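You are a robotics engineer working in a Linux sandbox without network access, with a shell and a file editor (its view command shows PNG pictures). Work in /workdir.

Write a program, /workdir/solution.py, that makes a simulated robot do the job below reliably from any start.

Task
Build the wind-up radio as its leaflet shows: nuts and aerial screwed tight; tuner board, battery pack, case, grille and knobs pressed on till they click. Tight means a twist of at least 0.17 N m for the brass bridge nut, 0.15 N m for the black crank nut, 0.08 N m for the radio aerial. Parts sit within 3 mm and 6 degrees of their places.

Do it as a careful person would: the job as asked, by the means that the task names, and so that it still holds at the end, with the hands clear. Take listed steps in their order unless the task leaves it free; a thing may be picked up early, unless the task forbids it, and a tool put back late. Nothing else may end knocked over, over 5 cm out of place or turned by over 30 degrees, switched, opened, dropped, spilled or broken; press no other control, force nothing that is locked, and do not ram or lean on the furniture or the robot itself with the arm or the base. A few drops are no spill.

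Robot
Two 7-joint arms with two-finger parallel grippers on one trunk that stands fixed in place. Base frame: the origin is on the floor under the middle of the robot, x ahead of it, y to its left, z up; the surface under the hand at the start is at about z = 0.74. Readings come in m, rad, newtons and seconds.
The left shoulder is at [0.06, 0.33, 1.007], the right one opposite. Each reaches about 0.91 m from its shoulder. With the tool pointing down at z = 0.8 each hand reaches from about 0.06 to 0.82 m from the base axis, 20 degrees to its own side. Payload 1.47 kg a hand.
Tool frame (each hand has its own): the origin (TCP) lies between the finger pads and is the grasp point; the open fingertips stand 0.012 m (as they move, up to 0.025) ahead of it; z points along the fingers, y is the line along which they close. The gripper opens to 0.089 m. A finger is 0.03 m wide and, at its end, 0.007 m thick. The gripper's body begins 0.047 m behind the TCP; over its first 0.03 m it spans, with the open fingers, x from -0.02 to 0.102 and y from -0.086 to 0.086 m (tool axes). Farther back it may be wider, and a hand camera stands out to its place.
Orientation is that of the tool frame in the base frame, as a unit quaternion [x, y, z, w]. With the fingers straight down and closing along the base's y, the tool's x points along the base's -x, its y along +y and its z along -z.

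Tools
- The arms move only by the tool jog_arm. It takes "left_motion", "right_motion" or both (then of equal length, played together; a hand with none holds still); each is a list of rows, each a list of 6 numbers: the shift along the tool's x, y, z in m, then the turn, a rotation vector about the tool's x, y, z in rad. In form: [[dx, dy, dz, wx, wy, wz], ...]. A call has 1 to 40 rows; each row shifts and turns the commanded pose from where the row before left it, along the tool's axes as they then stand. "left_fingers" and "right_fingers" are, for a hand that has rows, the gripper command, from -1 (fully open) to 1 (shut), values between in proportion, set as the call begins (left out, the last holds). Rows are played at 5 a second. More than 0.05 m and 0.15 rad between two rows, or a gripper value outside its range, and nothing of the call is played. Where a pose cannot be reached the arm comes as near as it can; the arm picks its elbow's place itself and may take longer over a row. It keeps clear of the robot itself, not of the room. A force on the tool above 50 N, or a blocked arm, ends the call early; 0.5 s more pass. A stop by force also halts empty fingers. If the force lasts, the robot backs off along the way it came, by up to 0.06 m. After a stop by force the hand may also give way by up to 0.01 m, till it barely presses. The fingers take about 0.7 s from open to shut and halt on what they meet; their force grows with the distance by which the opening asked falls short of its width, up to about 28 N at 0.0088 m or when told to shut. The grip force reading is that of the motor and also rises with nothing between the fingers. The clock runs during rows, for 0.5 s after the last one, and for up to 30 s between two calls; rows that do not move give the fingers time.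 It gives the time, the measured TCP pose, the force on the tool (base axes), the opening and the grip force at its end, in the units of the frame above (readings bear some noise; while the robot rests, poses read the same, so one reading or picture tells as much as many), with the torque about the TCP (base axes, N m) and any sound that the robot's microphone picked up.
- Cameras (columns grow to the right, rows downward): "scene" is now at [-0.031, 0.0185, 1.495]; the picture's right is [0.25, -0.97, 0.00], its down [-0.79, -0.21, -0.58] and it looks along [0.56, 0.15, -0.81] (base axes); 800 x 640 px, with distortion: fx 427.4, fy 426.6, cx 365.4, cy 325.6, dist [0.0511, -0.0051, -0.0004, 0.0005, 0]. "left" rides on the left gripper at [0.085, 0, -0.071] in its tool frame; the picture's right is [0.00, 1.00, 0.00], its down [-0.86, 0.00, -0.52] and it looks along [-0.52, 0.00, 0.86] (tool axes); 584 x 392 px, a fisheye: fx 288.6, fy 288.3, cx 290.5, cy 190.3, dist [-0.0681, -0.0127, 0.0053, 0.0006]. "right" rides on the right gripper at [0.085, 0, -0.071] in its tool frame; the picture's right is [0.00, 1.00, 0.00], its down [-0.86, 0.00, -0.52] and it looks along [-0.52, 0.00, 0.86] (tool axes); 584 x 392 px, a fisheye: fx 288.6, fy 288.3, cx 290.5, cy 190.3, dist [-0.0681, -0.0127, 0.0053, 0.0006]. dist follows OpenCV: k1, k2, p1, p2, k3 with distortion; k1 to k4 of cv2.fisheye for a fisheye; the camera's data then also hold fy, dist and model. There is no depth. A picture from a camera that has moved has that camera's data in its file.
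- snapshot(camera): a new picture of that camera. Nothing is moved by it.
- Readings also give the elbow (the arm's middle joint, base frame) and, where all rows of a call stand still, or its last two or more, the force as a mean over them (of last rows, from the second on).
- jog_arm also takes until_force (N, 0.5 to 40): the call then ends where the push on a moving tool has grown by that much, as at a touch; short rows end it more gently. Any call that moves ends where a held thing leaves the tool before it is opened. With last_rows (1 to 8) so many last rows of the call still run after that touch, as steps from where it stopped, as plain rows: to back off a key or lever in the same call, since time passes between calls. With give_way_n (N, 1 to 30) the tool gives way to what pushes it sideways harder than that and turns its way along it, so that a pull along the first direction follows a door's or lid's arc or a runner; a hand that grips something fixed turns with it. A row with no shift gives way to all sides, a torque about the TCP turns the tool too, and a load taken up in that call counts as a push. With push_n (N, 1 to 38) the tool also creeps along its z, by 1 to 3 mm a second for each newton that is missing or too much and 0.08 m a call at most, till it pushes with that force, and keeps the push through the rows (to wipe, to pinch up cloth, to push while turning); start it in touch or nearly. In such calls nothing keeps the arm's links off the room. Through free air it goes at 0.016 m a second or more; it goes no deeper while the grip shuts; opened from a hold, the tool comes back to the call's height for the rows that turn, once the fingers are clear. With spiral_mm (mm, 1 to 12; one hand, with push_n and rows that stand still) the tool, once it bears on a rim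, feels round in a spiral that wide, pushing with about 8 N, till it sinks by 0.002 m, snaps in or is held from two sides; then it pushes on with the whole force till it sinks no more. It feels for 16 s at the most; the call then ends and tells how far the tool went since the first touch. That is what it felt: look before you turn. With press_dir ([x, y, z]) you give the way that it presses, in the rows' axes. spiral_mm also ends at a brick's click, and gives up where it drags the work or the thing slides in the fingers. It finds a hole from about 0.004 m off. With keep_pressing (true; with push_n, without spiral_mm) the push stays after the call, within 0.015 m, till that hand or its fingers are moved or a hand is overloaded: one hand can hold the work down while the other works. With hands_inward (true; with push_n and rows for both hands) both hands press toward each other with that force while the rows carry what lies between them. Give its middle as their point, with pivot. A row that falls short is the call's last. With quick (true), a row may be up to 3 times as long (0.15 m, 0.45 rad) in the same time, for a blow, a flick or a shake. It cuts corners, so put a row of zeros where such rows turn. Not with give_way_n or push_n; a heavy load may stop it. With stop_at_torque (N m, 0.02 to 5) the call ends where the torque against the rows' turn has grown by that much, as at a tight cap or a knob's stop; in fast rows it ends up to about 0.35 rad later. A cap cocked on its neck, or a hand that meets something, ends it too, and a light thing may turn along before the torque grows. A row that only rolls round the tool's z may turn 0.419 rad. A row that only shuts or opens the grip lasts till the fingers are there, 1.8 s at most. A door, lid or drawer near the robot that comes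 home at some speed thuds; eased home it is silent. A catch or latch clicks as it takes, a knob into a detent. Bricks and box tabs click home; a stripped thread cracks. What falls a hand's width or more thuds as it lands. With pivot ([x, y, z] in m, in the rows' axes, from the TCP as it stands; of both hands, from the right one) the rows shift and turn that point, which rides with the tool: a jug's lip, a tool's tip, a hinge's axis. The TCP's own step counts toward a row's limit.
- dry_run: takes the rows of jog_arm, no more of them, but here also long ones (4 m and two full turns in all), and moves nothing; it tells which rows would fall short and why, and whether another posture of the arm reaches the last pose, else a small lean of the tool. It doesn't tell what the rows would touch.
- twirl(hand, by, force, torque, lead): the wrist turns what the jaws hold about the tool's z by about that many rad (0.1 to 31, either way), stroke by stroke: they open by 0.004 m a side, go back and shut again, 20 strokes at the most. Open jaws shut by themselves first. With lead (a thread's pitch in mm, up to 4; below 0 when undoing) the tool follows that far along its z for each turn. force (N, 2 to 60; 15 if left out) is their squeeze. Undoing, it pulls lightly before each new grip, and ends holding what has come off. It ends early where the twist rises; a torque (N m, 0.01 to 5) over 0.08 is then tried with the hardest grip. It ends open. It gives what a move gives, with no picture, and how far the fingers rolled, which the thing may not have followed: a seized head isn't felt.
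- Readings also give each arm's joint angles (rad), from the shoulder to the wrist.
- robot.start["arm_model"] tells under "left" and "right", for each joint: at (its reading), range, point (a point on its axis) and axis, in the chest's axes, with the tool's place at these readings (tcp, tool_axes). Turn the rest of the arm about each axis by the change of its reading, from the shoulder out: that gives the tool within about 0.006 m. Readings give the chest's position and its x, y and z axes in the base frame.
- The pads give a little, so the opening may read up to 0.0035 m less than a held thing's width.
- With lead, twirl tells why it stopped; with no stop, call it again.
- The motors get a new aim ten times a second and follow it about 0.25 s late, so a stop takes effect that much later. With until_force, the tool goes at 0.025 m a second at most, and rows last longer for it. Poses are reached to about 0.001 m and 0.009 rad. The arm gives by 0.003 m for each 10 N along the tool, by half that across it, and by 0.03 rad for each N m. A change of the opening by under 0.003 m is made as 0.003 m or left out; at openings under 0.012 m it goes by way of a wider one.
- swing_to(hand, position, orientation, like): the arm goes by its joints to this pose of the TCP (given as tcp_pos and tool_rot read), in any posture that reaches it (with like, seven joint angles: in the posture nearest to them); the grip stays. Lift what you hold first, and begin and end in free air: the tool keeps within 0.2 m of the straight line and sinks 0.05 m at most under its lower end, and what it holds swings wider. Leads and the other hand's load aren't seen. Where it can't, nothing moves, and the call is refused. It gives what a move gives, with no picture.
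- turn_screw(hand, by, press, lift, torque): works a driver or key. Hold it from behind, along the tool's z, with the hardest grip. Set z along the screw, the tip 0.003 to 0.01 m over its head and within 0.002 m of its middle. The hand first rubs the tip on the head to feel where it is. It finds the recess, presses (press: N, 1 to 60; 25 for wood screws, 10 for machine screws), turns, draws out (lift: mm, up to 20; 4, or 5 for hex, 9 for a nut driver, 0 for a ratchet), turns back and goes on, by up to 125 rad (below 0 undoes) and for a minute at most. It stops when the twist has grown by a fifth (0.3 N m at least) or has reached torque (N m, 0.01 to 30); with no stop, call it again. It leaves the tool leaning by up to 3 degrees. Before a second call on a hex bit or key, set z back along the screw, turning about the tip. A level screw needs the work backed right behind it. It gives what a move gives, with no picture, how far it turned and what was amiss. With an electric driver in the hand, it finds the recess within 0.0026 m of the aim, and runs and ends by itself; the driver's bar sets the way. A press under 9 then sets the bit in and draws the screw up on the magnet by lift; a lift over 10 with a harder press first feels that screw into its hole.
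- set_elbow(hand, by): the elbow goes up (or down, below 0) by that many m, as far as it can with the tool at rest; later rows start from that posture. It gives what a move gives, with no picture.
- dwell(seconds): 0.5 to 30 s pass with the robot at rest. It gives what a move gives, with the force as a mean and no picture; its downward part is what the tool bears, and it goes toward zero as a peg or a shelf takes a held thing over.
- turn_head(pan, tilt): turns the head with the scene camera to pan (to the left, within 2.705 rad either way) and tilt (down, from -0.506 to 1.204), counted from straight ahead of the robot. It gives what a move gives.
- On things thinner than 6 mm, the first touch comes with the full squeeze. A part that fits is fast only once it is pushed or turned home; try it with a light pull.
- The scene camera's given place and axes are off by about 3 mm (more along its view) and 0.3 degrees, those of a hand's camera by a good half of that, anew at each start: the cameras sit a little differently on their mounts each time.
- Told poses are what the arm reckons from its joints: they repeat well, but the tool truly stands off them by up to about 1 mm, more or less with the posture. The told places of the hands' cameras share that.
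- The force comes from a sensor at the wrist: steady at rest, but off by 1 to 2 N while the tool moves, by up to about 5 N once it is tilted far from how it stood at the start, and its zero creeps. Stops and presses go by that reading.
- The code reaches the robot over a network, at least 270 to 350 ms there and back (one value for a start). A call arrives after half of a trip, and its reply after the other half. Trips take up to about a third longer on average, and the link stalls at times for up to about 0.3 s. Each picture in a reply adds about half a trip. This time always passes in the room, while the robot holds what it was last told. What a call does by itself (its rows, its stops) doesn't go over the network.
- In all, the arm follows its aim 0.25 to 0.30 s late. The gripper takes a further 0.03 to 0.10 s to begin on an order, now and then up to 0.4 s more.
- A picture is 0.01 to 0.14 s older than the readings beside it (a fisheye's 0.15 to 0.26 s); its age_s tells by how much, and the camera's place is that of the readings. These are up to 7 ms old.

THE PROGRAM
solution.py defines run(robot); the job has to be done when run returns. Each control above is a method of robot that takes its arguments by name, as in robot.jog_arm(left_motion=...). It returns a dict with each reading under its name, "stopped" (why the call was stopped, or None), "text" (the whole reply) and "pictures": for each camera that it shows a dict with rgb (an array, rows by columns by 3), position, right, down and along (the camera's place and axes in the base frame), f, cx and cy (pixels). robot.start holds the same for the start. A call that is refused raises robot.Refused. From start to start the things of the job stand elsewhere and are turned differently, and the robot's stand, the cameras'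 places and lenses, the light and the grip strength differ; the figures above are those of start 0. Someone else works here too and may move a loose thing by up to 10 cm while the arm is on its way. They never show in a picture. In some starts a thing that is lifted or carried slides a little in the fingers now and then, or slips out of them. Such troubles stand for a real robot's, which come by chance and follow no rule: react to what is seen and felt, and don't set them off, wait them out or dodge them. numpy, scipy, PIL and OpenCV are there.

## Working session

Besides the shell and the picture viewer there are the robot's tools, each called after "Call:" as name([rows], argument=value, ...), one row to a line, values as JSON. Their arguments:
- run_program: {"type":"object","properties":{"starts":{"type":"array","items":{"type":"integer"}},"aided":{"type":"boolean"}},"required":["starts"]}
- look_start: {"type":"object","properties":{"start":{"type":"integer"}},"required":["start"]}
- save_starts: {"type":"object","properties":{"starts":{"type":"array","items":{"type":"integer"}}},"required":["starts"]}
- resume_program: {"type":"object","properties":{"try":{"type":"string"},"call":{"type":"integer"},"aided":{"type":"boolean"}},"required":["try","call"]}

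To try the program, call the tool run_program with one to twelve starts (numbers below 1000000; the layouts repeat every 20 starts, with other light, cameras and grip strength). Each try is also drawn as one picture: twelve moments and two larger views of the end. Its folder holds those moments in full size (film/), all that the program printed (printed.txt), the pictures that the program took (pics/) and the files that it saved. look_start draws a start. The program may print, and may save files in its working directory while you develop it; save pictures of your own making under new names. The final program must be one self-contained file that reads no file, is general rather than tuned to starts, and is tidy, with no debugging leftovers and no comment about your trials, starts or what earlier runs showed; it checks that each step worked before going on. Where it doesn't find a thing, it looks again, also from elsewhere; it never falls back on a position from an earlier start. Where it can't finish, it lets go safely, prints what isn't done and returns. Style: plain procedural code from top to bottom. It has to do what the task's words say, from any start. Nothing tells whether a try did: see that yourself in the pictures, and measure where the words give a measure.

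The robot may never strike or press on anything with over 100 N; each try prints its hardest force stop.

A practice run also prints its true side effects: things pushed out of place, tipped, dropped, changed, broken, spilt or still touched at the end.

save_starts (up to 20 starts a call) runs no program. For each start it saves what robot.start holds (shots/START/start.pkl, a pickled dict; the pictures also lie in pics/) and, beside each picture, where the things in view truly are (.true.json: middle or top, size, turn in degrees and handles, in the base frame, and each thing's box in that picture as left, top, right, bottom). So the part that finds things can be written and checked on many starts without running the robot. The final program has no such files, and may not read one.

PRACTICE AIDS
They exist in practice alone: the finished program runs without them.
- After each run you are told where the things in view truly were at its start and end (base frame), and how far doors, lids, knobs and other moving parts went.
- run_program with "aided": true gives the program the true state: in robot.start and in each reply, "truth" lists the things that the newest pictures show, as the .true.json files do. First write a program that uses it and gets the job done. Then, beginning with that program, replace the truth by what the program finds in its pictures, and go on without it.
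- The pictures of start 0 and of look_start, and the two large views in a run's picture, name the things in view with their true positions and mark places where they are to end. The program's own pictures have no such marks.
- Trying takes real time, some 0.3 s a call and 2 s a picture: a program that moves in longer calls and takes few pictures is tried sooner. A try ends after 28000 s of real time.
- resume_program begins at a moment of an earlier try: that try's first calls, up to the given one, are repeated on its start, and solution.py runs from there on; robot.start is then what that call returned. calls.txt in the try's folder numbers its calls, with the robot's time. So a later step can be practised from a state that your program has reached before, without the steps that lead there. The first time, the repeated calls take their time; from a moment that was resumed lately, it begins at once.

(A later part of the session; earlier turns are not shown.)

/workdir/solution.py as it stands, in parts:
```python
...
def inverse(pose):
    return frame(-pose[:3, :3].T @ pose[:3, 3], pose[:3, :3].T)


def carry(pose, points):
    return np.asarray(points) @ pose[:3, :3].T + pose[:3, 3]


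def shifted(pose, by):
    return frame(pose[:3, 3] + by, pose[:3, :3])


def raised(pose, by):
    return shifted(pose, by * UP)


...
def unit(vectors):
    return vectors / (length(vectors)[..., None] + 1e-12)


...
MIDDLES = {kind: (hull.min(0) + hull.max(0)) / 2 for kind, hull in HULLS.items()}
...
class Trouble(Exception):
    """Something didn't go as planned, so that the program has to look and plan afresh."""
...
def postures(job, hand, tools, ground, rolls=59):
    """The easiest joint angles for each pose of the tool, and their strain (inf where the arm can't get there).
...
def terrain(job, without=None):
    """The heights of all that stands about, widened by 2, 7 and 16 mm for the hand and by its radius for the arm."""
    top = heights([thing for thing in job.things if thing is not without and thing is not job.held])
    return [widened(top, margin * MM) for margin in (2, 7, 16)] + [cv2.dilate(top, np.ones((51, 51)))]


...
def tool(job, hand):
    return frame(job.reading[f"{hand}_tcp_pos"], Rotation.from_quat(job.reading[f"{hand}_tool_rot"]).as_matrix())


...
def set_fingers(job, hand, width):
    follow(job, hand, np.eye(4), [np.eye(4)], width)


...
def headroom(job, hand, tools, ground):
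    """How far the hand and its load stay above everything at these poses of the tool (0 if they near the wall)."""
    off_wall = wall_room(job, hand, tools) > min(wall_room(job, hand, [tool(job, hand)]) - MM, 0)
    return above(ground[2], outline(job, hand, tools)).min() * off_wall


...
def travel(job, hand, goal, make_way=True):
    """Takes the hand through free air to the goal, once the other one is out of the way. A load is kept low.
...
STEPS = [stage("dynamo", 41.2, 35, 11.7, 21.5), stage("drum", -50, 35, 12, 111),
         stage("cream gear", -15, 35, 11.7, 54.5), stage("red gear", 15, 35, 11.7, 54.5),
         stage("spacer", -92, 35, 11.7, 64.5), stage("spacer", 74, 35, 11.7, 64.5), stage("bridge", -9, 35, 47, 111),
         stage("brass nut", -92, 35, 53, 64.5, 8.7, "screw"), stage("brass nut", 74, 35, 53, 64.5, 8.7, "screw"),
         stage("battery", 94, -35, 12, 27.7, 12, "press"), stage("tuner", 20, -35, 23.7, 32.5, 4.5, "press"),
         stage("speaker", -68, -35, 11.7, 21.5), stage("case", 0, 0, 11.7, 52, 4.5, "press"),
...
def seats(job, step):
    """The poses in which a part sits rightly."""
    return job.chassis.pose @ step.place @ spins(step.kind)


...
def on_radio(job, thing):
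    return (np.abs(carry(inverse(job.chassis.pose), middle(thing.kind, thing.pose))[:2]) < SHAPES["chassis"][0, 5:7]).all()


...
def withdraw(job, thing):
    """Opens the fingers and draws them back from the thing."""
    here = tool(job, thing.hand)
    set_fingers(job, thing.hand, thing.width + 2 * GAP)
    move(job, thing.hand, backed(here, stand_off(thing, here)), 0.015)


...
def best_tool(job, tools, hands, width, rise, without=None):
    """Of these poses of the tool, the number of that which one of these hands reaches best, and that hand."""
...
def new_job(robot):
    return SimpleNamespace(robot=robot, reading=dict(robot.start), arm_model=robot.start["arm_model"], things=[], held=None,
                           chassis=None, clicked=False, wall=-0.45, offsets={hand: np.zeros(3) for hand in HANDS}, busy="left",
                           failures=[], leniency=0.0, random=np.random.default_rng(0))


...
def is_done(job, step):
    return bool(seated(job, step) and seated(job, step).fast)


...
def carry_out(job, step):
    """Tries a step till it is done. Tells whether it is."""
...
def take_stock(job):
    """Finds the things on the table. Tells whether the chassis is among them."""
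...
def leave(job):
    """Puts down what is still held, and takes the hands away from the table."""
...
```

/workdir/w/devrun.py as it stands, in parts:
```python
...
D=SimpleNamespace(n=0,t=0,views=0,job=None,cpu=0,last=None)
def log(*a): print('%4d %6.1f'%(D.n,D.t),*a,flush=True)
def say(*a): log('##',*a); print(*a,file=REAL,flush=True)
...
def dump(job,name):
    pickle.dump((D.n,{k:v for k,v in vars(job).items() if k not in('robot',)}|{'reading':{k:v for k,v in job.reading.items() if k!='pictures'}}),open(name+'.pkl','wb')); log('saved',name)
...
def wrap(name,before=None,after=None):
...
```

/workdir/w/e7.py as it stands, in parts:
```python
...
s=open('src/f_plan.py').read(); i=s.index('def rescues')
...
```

View /workdir/w/a.png

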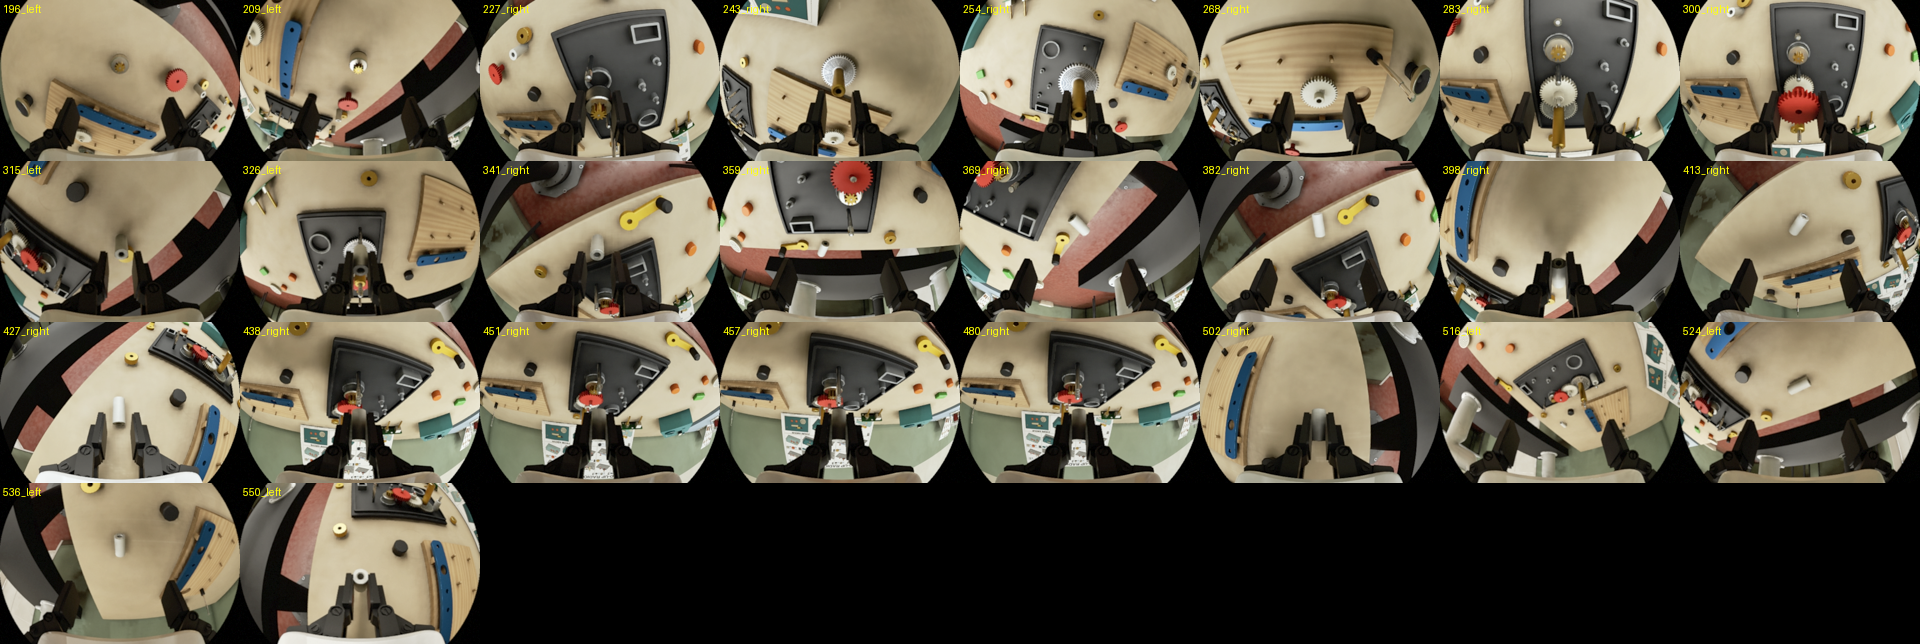

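```bash
cd /workdir/runs/040_start260; sed -n '385,505p' calls.txt | awk '{printf "%s:%s ", $1, substr($4,1,5)}'; ls pics | grep png | awk -F_ '$1>=395 && $1<=505' | tr '\n' ' '; python3 - <<'E'
from PIL import Image,ImageDraw
import glob
fs=[f for f in sorted(glob.glob('pics/*.png')) if 395<=int(f[5:8])<=502][:16] if False else [f for f in sorted(glob.glob('pics/*.png')) if f[5:8].isdigit() and f[8]=='_' and 395<=int(f[5:8])<=502][:16]
W=Image.new('RGB',(400*4,400*4))
for i,f in enumerate(fs):
    im=Image.open(f).convert('RGB').crop((190,110,390,310)).resize((400,400),Image.LANCZOS); ImageDraw.Draw(im).text((3,3),f,fill=(255,255,0)); W.paste(im,(i%4*400,i//4*400))
W.point(lambda v:int(255*(v/255)**.75)).save('/workdir/w/a.png')
E
```

```text
385:jog_a 386:jog_a 387:jog_a 388:jog_a 389:dry_r 390:jog_a 391:dwell 392:snaps 393:jog_a 394:dwell 395:snaps 396:jog_a 397:dwell 398:snaps 399:jog_a 400:jog_a 401:jog_a 402:jog_a 403:jog_a 404:dry_r 405:jog_a 406:dwell 407:snaps 408:jog_a 409:dwell 410:snaps 411:jog_a 412:dwell 413:snaps 414:jog_a 415:jog_a 416:jog_a 417:jog_a 418:jog_a 419:jog_a 420:jog_a 421:jog_a 422:jog_a 423:jog_a 424:jog_a 425:jog_a 426:jog_a 427:jog_a 428:jog_a 429:dry_r 430:jog_a 431:dwell 432:snaps 433:jog_a 434:dwell 435:snaps 436:jog_a 437:dwell 438:snaps 439:jog_a 440:jog_a 441:jog_a 442:jog_a 443:jog_a 444:jog_a 445:jog_a 446:jog_a 447:jog_a 448:jog_a 449:jog_a 450:jog_a 451:jog_a 452:dry_r 453:jog_a 454:jog_a 455:dwell 456:snaps 457:jog_a 458:jog_a 459:jog_a 460:jog_a 461:jog_a 462:jog_a 463:swing 464:swing 465:dwell 466:snaps 467:swing 468:dwell 469:snaps 470:swing 471:dwell 472:snaps 473:swing 474:dry_r 475:jog_a 476:dwell 477:snaps 478:jog_a 479:swing 480:dry_r 481:jog_a 482:dwell 483:snaps 484:jog_a 485:swing 486:dry_r 487:jog_a 488:dwell 489:snaps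 490:jog_a 491:dry_r 492:jog_a 493:dwell 494:snaps 495:jog_a 496:jog_a 497:jog_a 498:jog_a 499:dry_r 500:jog_a 501:dwell 502:snaps 503:jog_a 504:jog_a 505:jog_a 398_right.png 407_right.png 413_right.png 419_right.png 427_right.png 435_right.png 438_right.png 441_right.png 451_right.png 454_right.png 457_right.png 477_right.png 480_right.png 483_right.png 502_right.png 
```

View /workdir/w/a.png

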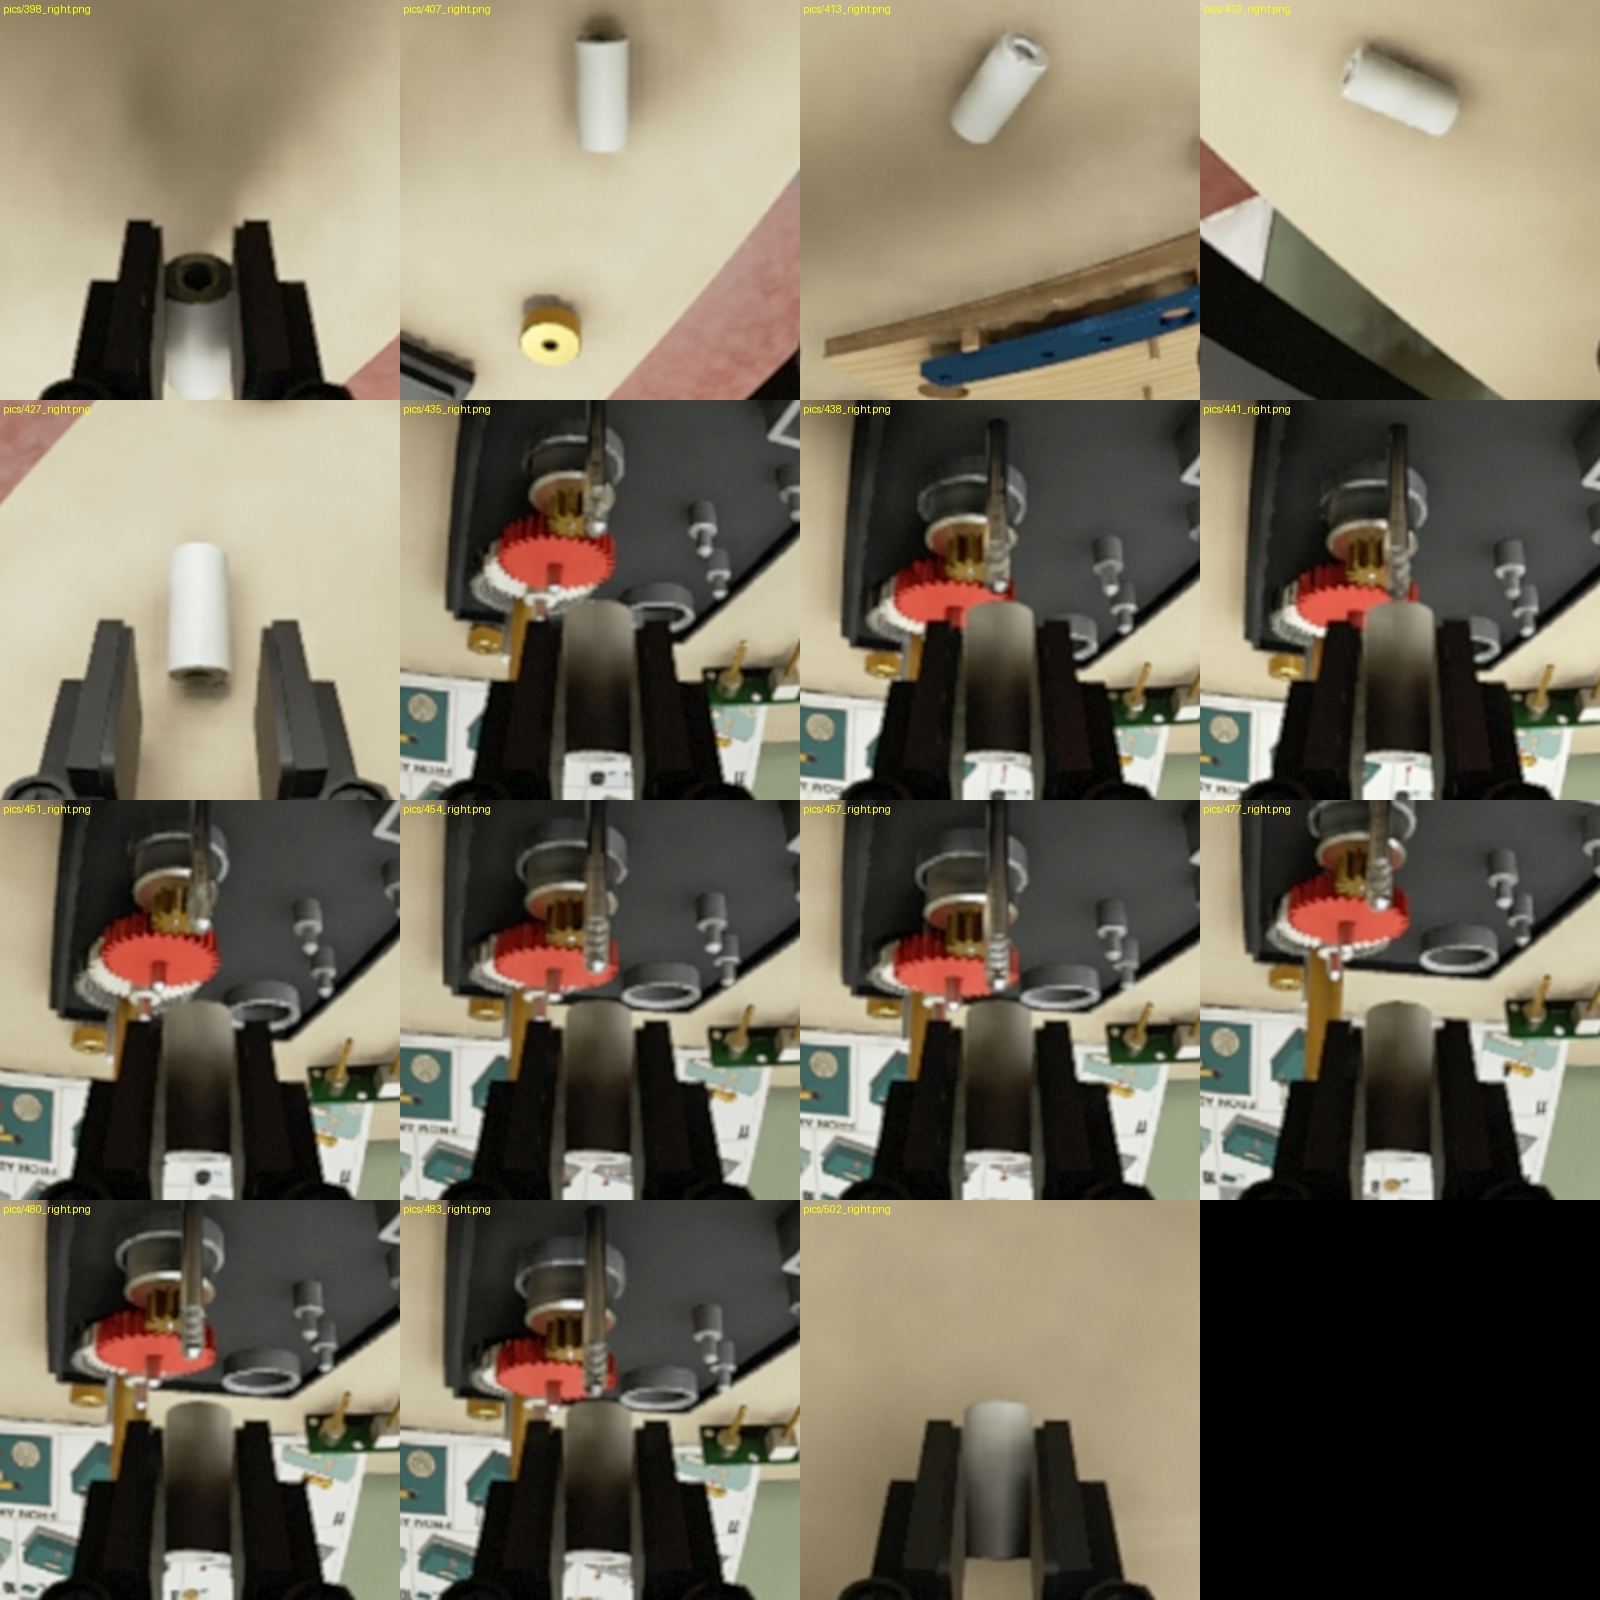

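```bash
cd /workdir/w; cat exp_stress.py; echo ------; cat exp_drop.py; echo ------; cat hooks.py; cat summ.py; cp ../solution.py solution_24of24.py
```

```text
PATIENCE=600
START=int(os.getcwd().split('start')[1]); D.rng=np.random.default_rng(START+1000); D.got=False
_loose=loose
def loose(job): return _loose(job)[::-1]
def work_on(job,step): fetch(job,step); D.got=True
def is_done(job,step): return D.got
def get(job,st): D.got=False; return carry_out(job,st)
def drop(job):
    t=job.held; h=t.hand; g=terrain(job); top=heights([o for o in job.things if o is not t])
    near=cv2.distanceTransform(np.uint8(top<TABLE+MM),cv2.DIST_L2,5)*CELL
    zone=job.open_ground&job.table&(GROUND[...,0]>.33)&(GROUND[...,0]<.68)&(GROUND[...,1]>-.3)&(GROUND[...,1]<.45)
    zone&=~(heights([o for o in job.things if o.kind=='case'],.03)>TABLE+MM)
    if D.rng.random()<.75: zone&=(near<.025)
    P=GROUND[zone]; here=tool(job,h)
    for _ in range(200):
        R=rot([0,0,D.rng.uniform(-1,1)])@rot(np.r_[unit(D.rng.normal(size=2))*D.rng.uniform(0,.75),0])@here[:3,:3]
        pose=resting(t.kind,R@t.in_hand[:3,:3],P[D.rng.integers(len(P))],TABLE+D.rng.uniform(.03,.09)); G=pose@inverse(t.in_hand)
        while headroom(job,h,[G],g)<.014 and G[2,3]<1.1: G=raised(G,.01)
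        if G[2,2]<-.55 and bottom(t.kind,G@t.in_hand)<TABLE+.13 and postures(job,h,G[None],g)[1][0]<3: break
    travel(job,h,G); log('DROP',t.kind,carry(G@t.in_hand,MIDDLES[t.kind])*1e3//1)
    job.held=None; t.pose=G@t.in_hand; t.pose=raised(t.pose,TABLE-bottom(t.kind,t.pose)); t.sure=False
    set_fingers(job,h,min(t.width+.03,OPEN))
def experiment(robot):
    job=new_job(robot); take_stock(job); out=[]
    kinds=list(dict.fromkeys(s.kind for s in STEPS if s.kind!='case')); first=START*5
    for k in [kinds[(first+7*i)%15] for i in range(15)]:
        if D.t>LIMIT: break
        st=next(s for s in STEPS if s.kind==k); ok=get(job,st)
        if not ok: out.append(k+' UNGOT')
        for n in range(2):
            if not ok or D.t>LIMIT: break
            try: drop(job)
            except Trouble as e:
                log('nodrop',e); break
            dump(job,'drop%d'%D.n); t0=D.t; n0=D.n; ok=get(job,st); out.append('%s %d:%.0f%s'%(k,n0,D.t-t0,'' if ok else ' FAILED'))
        try:
            if job.held: put_back(job)
        except Trouble as e:
            log('noputback',e)
            if job.held: set_fingers(job,job.held.hand,OPEN) ; job.held.sure=False; job.held=None
    dump(job,'end'); say('; '.join(out))
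LIMIT=1450
------
PATIENCE=900
D.rng=np.random.default_rng(int(os.getcwd().split('start')[1])+1000); D.dropped=set()
def _drop(job,st):
    i=[s is st for s in STEPS].index(True); t=job.held
    if i in D.dropped or st.kind=='case': return
    D.dropped.add(i)
    if D.rng.random()>DROP: return
    tools=seats(job,st)@inverse(t.in_hand); n,h=best_tool(job,tools,[t.hand],t.width,st.entry+.025); g=terrain(job)
    for _ in range(30):
        G=shifted(tools[n],np.r_[D.rng.uniform(-.06,.06,2),st.entry+.025])
        while headroom(job,h,[G],g)<.012 and G[2,3]<1.1: G=raised(G,.01)
        if on_radio(job,SimpleNamespace(kind=t.kind,pose=G@t.in_hand)) and postures(job,h,G[None],g)[1][0]<3: break
    travel(job,h,G); log('DROP',t.kind,carry(inverse(job.chassis.pose)@G@t.in_hand,MIDDLES[t.kind])*1e3//1); D.troubles.append('DROP')
    set_fingers(job,h,t.width+.008); set_fingers(job,h,0)
    if job.held: job.held=None; t.pose=G@t.in_hand; t.sure=False; withdraw(job,t); raise Trouble('dropped')
wrap('put_in',_drop)
DROP=.12
def experiment(robot):
    job=new_job(robot)
    if take_stock(job):
        for step in STEPS:
            if not carry_out(job,step): break
    dump(job,'end'); leave(job)
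    say('undone',[s.kind for s in STEPS if not is_done(job,s)][:2],len(D.troubles),D.troubles.count('DROP'))
------
def _plan(c,r,job,t,st,*a):
    if r is None or isinstance(r,Trouble): return log('plan failed',brief(t))
    h,G,P,L=r.hand,r.grip,r.pose,r.laying; log('plan',brief(t),h,'cost %.1f'%r.cost,'RESCUE'*(r.gap<GAP),gdesc(G,r.width),'pick',lean(P@G),*(['put',lean(L@G),'tilt%.0f'%np.degrees(tilt(L)),L[:2,3]] if L is not None else []),'%.0fs'%(time.process_time()-c))
wrap('plan',lambda *a:time.process_time(),_plan)
def _conf(c,r,job,t,vs,*a):
    log('refit',brief(t),((middle(t.kind,t.pose)-middle(t.kind,c))*1e3).round(1))
    for i,v in enumerate(vs): keep(v,('seat' if t.step else 'pick')+str(i),kind=t.kind,before=c,after=t.pose)
wrap('refit',lambda job,t,*a:t.pose,_conf)
def _load(c,r,job,v): t=job.held; log('load',t.kind,'%.2f'%t.share,((carry(t.in_hand,MIDDLES[t.kind])-carry(c,MIDDLES[t.kind]))*1e3).round(1),np.degrees(rotvec(t.in_hand@inverse(c))).round(1)); v.load=(t.kind,c,t.in_hand)
wrap('sight_load',lambda job,v:job.held.in_hand,_load)
def _radio(c,r,job,v,*a): log('radio','%.2f'%job.chassis.share,diff(c,r) if not isinstance(r,Trouble) else r); keep(v,'radio',solids=assembly(job),before=c,after=r,load=getattr(v,'load',None))
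wrap('sight_radio',lambda job,v,*a:job.chassis.pose,_radio)
def _rec(c,r,job,views,*a):
    log('recognised',*[brief(t)+';' for t in job.things[c:]],'missing',missing(job))
    for i,v in enumerate(views): keep(v,f'look{i}',things=[(t.kind,t.pose) for t in job.things],new=c)
wrap('recognise',lambda job,*a:len(job.things),_rec)
wrap('examine',lambda job,p,r,*a:log('examine',p,r,*a))
wrap('height_over',None,lambda c,r,*a:log('height %.1f'%(r*1e3)))
def _co(job,st): i=[s is st for s in STEPS].index(True); dump(job,f's{i}'); log('====',i,st.kind); return D.t
wrap('carry_out',_co,lambda c,r,job,st:log('==== end',st.kind,r,'%.0fs'%(D.t-c)))
wrap('find_radio',lambda job:log('find_radio'))
wrap('tighten',lambda job,t,*a:log('tighten'),lambda c,r,*a:log('tighten ->',r))
_print=print
def print(*a,**k):
    if k: return _print(*a,**k)
    _print('%4d %6.1f !!'%(D.n,D.t),*a,flush=True); D.troubles.append('%d %s'%(D.n,a[0]))
D.troubles=[]
wrap('best_arc',None,lambda c,r,*a:log('arc',*([r[0],round(np.degrees(r[2]))] if not isinstance(r,Trouble) else [r])))
wrap('find_ends',lambda job,t,*a:t.pose,lambda c,r,job,t,*a:log('ends',t.kind,r,'FLIPPED'*(t.pose is not c)))
wrap('shoving',None,lambda c,r,*a:log('shoving',*([r[0],(r[1][:3,3]*1e3).round(),(r[2][:3,3]*1e3).round()] if not isinstance(r,Trouble) else [r])))
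wrap('look_elsewhere',lambda *a:log('look_elsewhere'))
import sys,glob,re
for d in sorted(glob.glob(f'/workdir/runs/{sys.argv[1]}_start*'),key=lambda d:int(d.split('start')[1])):
    t=open(d+'/log.txt').read().split('\n')
    print(d.split('/')[-1],t[-2][:40],'|',' '.join(re.sub(r'.*end (.*) (\w)\w+ (\d+)s',lambda m:m[3]+('' if m[2]=='T' else '!'),l) for l in t if '==== end' in l))
    last=None;n=0
    for l in t:
        if ' !! ' in l or 'crack' in l or ' pop' in l or 'thud' in l or 'REFUSED' in l or 'above 50' in l or 'blocked' in l or 'POSTURE' in l or 'leant' in l:
            m=l[12:]
            if m!=last and n<14: print('     ',l[:11],m[-130:]); n+=1
            last=m
```

```bash
cd /workdir/runs; grep -h -B1 "slipped out" 0[12]*_start*/log.txt 031_*/log.txt 2>/dev/null | grep -v "^--" | cut -c1-150 | grep -E "jog_arm|swing_to" | wc -l; for f in 02[0-9]_start*/log.txt 031_*/log.txt; do grep -m3 -B1 "slipped out" $f 2>/dev/null | grep -E "jog_arm|swing_to" | sed "s|^|${f%/*} |" | cut -c1-150; done | head -60
```

```text
76
020_start21   90  172.6  . jog_arm right motion=7 [602.7 -32.6 862.9] F [0.2, 0.7, -0.1] Tz -0.01 w0.0 stopped in row 5 (right hand): the held thing l
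020_start21  309  578.9  . jog_arm right motion=1 fingers=1.0 [508.8 149.5 952.9] F [0.0, 0.3, 0.3] Tz -0.02 w0.0 
020_start21  544 1007.2  . jog_arm left motion=1 fingers=1.0 [558.  115.3 897. ] F [0.3, -0.2, 0.8] Tz -0.03 w0.0 
020_start25   88  179.6  . jog_arm right motion=1 fingers=1.0 [496.2  66.9 907.2] F [0.5, -0.4, 0.0] Tz -0.01 w0.0 heard: thud, thud
020_start27   63  141.0  . jog_arm left motion=1 fingers=1.0 [525.9 221.  853. ] F [0.0, 0.1, 0.0] Tz 0.01 w0.0 
020_start27  217  444.1  . jog_arm left motion=1 fingers=1.0 [512.1 264.6 958.5] F [0.1, 0.2, 0.0] Tz 0.01 w0.0 
020_start27  388  784.3  . jog_arm right motion=1 fingers=1.0 [543.5 261.5 884.6] F [0.1, 0.4, -0.3] Tz 0.01 w0.0 
020_start31  227  404.4  . jog_arm right motion=1 fingers=1.0 [527.5  32.5 914.2] F [0.4, -0.4, 0.5] Tz -0.01 w0.0 
020_start31  413  762.7  . jog_arm right motion=1 fingers=1.0 [358.3  59.1 877. ] F [-0.2, -0.4, -0.8] Tz 0.02 w0.0 
020_start31  557 1034.3  . jog_arm right motion=1 fingers=1.0 [492.3 -23.6 876.6] F [-0.1, 0.0, -0.4] Tz 0.0 w0.0 
020_start34   71  161.5  . jog_arm right motion=1 fingers=1.0 [494.7 223.2 954.6] F [0.5, -0.1, -0.2] Tz 0.02 w0.0 
020_start35  658 1163.1  . swing_to left  [ 477.5  245.7 1011.1] F [-0.2, -0.2, 0.2] Tz -0.01 w0.0 heard: thud | stopped (left hand): the held thing l
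020_start38   87  175.9  . jog_arm right motion=1 fingers=1.0 [532.5  84.2 954.7] F [-0.2, 0.8, -0.8] Tz -0.07 w0.0 
020_start49   79  162.3  . jog_arm right motion=1 fingers=1.0 [485.4 112.1 856.5] F [-0.5, 0.0, 0.6] Tz 0.0 w0.0 
021_start51  266  464.4  . jog_arm right motion=13 [ 549.4 -117.8  832.3] F [0.4, 0.1, 0.0] Tz 0.0 w0.0 stopped in row 6 (right hand): the held thing 
021_start51  442  749.9  . jog_arm right motion=28 [ 368.  -269.7  938.1] F [0.2, -0.6, -0.2] Tz -0.01 w0.0 heard: thud | stopped in row 13 (right han
021_start51 1503 2548.4  . swing_to right  [ 329.9 -309.7 1380. ] F [0.4, -2.2, -0.6] Tz 0.29 w34.8 
021_start53  158  300.1  . jog_arm left motion=17 [ 574.5 -135.5  908.8] F [-0.5, 0.5, 0.0] Tz 0.0 w0.0 heard: thud | stopped in row 6 (left hand): th
021_start53  932 1677.3  . swing_to left  [ 199.4  599.9 1120. ] F [0.3, 0.9, 0.8] Tz 0.0 w34.3 
021_start59  177  330.6  . jog_arm left motion=14 [689.   92.  830.3] F [-0.1, 0.3, 0.1] Tz 0.01 w0.0 stopped in row 4 (left hand): the held thing lef
021_start59  873 1539.2  . swing_to left  [ 199.4  599.8 1120.3] F [-0.6, 1.7, 1.2] Tz 0.02 w34.8 
021_start69  208  364.6  . jog_arm right motion=10 [460.8 -31.4 858. ] F [1.3, -0.9, 0.3] Tz 0.01 w0.0 stopped in row 5 (right hand): the held thing l
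021_start69  987 1700.3  . swing_to left  [ 199.6  600.1 1120. ] F [-0.3, -0.7, -0.3] Tz 0.01 w34.5 
024_start65   78  153.3  . jog_arm right motion=11 [545.3  62.4 861.2] F [-0.1, 0.5, -0.1] Tz 0.0 w0.0 stopped in row 9 (right hand): the held thing l
024_start65  257  456.4  . jog_arm right motion=17 [513.6  85.9 859.1] F [-0.7, 0.3, 0.4] Tz 0.0 w0.0 stopped in row 17 (right hand): the held thing l
024_start65 1108 1963.9  . swing_to right  [ 441.1 -309.  1349.2] F [-1.1, -0.1, -0.4] Tz 0.01 w34.3 
024_start77   45  112.7  . jog_arm left motion=12 [657.6 129.9 844.2] F [0.0, -0.5, -0.3] Tz 0.02 w0.0 heard: thud | stopped in row 12 (left hand): th
024_start77  922 1755.9  . swing_to left  [ 200.   600.3 1120.2] F [0.7, 0.8, 0.4] Tz 0.01 w34.4 
026_start124  112  237.7  . jog_arm right motion=1 fingers=1.0 [633.3  92.  865.9] F [-0.3, 0.2, -0.3] Tz -0.02 w0.0 
026_start61  112  210.1  . jog_arm right motion=15 [ 635.3 -226.5  891.2] F [-0.1, 0.3, 0.4] Tz 0.0 w0.0 stopped in row 6 (right hand): the held thing
026_start61  421  734.9  . jog_arm left motion=1 fingers=1.0 [506.4  11.  857.9] F [0.6, 0.9, -0.3] Tz 0.01 w0.0 
026_start61  738 1280.8  . jog_arm right motion=1 fingers=1.0 [475.9 -45.1 879.2] F [0.5, 0.4, 0.6] Tz 0.0 w0.0 
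026_start66  113  222.4  . jog_arm left motion=1 fingers=1.0 [472.2 117.2 858.3] F [0.3, -0.2, 0.1] Tz -0.01 w0.0 
026_start66  653 1186.2  . jog_arm right motion=18 [481.6 -10.6 910.3] F [0.5, -0.6, 0.0] Tz 0.0 w0.0 heard: thud | stopped in row 16 (right hand): th
026_start71  321  587.9  . jog_arm right motion=1 fingers=1.0 [464.6  72.3 900.3] F [0.1, -0.1, 0.2] Tz 0.02 w0.0 
026_start73  541  998.5  . jog_arm left motion=1 fingers=1.0 [564.6  49.6 847.5] F [-0.7, 1.4, 0.1] Tz -0.03 w0.0 
026_start73  725 1338.6  . jog_arm left motion=1 fingers=1.0 [526.7 131.9 841.8] F [-0.4, 0.3, 0.0] Tz -0.02 w0.0 
026_start78  130  252.6  . jog_arm right motion=1 fingers=1.0 [538.3  50.  879.4] F [0.0, 0.4, 0.0] Tz 0.0 w0.0 
026_start78  308  559.1  . jog_arm right motion=1 fingers=1.0 [588.6  19.8 869. ] F [0.1, 0.2, 0.0] Tz -0.01 w0.0 
026_start78  914 1674.5  . jog_arm right motion=1 fingers=1.0 [525.3 127.7 904.1] F [0.4, 0.8, 0.0] Tz 0.0 w0.0 
026_start79  232  437.0  . jog_arm left motion=12 [550.  165.5 896.6] F [0.1, -0.3, 0.4] Tz -0.01 w0.0 heard: thud | stopped in row 8 (left hand): the
026_start79  636 1207.6  . jog_arm right motion=10 [537.8 131.3 840.9] F [-0.1, -0.3, -0.3] Tz 0.02 w0.0 stopped in row 10 (right hand): the held thin
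026_start79  839 1623.5  . jog_arm left motion=3 [702.4 478.1 854.4] F [0.0, -0.1, -0.1] Tz -0.01 w0.0 stopped in row 3 (left hand): the held thing le
026_start80  673 1213.0  . jog_arm right motion=1 fingers=1.0 [579.2 197.2 886.4] F [0.1, 0.3, -1.5] Tz -0.01 w0.0 
026_start80  836 1496.2  . jog_arm left motion=1 fingers=1.0 [501.5 256.1 868.8] F [-0.3, -0.4, -0.1] Tz -0.03 w0.0 
026_start87   87  181.1  . jog_arm left motion=1 fingers=1.0 [519.6 258.9 958.3] F [-0.1, 0.0, 0.1] Tz -0.01 w0.0 
026_start87  342  612.4  . jog_arm left motion=15 [303.  147.3 897.6] F [-0.1, 0.4, -0.2] Tz -0.03 w0.0 stopped in row 5 (left hand): the held thing l
026_start96  474  839.6  . jog_arm left motion=1 fingers=1.0 [558.3 357.  854.5] F [-1.2, 3.6, 1.3] Tz -0.05 w0.0 
026_start96  642 1124.4  . jog_arm right motion=1 fingers=1.0 [613.7 217.  855.1] F [-0.4, 1.1, -1.2] Tz -0.08 w0.0 
031_start211  323  599.8  . jog_arm right motion=22 [ 456.4 -212.4  936.5] F [0.1, 0.1, 0.0] Tz 0.02 w0.0 heard: thud | stopped in row 17 (right hand)
031_start211  356  655.6  . jog_arm left motion=10 [490.1 -87.6 834.1] F [-0.2, -0.2, -0.6] Tz -0.01 w0.0 stopped in row 7 (left hand): the held thing
031_start211  709 1316.0  . swing_to left  [ 200.2  599.9 1120.4] F [0.0, -0.4, -1.2] Tz -0.01 w88.3 
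031_start215  172  326.0  . jog_arm left motion=40 [663.6  87.6 906.5] F [0.1, 0.0, 0.0] Tz 0.01 w0.0 heard: thud | stopped in row 9 (left hand): the 
031_start215  996 1820.2  . swing_to left  [ 199.7  600.2 1120.3] F [0.0, -0.4, -1.0] Tz -0.01 w34.3 
031_start217   44  109.4  . jog_arm left motion=12 [658.9 131.9 844.4] F [0.0, 0.1, -0.2] Tz 0.01 w0.0 heard: thud | stopped in row 12 (left hand): th
031_start217  825 1476.0  . jog_arm right motion=21 [ 484.9 -189.7  823.1] F [0.8, 0.2, 0.3] Tz -0.07 w0.0 stopped in row 7 (right hand): the held thi
031_start217  922 1672.0  . swing_to left  [ 199.4  599.7 1119.9] F [-0.1, 0.1, -0.8] Tz -0.01 w34.4 
```

```bash
cd /workdir/w; cat > exp_drop2.py <<'E'
PATIENCE=650
START=int(os.getcwd().split('start')[1])
D.rng=np.random.default_rng(START+1000); D.dropped=set()
def _drop(job,st):
    i=[s is st for s in STEPS].index(True); t=job.held
    if i in D.dropped: return
    D.dropped.add(i)
    p=(.06 if i<12 else 1 if i==12 else .5) if START%2 else (0 if i==12 else .28)
    if D.rng.random()>p: return
    tools=seats(job,st)@inverse(t.in_hand); n,h=best_tool(job,tools,[t.hand],t.width,st.entry+.025); g=terrain(job)
    back=unit((tool(job,h)-tools[n])[:2,3])
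    for _ in range(30):
        off=back*D.rng.uniform(0,.16 if i==12 else .08)+D.rng.normal(size=2)*.004
        G=shifted(tools[n],np.r_[off,st.entry+.025])
        while headroom(job,h,[G],g)<.012 and G[2,3]<1.1: G=raised(G,.01)
        if (i==12 or on_radio(job,SimpleNamespace(kind=t.kind,pose=G@t.in_hand))) and postures(job,h,G[None],g)[1][0]<5: break
    travel(job,h,G); log('DROP',t.kind,carry(inverse(job.chassis.pose)@G@t.in_hand,MIDDLES[t.kind])*1e3//1); D.troubles.append('DROP'); dump(job,'drop%d'%i)
    set_fingers(job,h,t.width+.008); set_fingers(job,h,0)
    if job.held: job.held=None; t.pose=G@t.in_hand; t.sure=False; withdraw(job,t); raise Trouble('dropped')
wrap('put_in',_drop)
def experiment(robot):
    job=new_job(robot)
    if take_stock(job):
        for step in STEPS:
            if D.t>2100 or not carry_out(job,step): break
    dump(job,'end'); leave(job)
    say('undone',[s.kind for s in STEPS if not is_done(job,s)][:2],len(D.troubles),D.troubles.count('DROP'))
E
cp exp_drop2.py exp.py; cp stub.py ../solution.py; cat ../solution.py
```

```text
import sys
sys.path.insert(0, '/workdir/w')
from devrun import run
```

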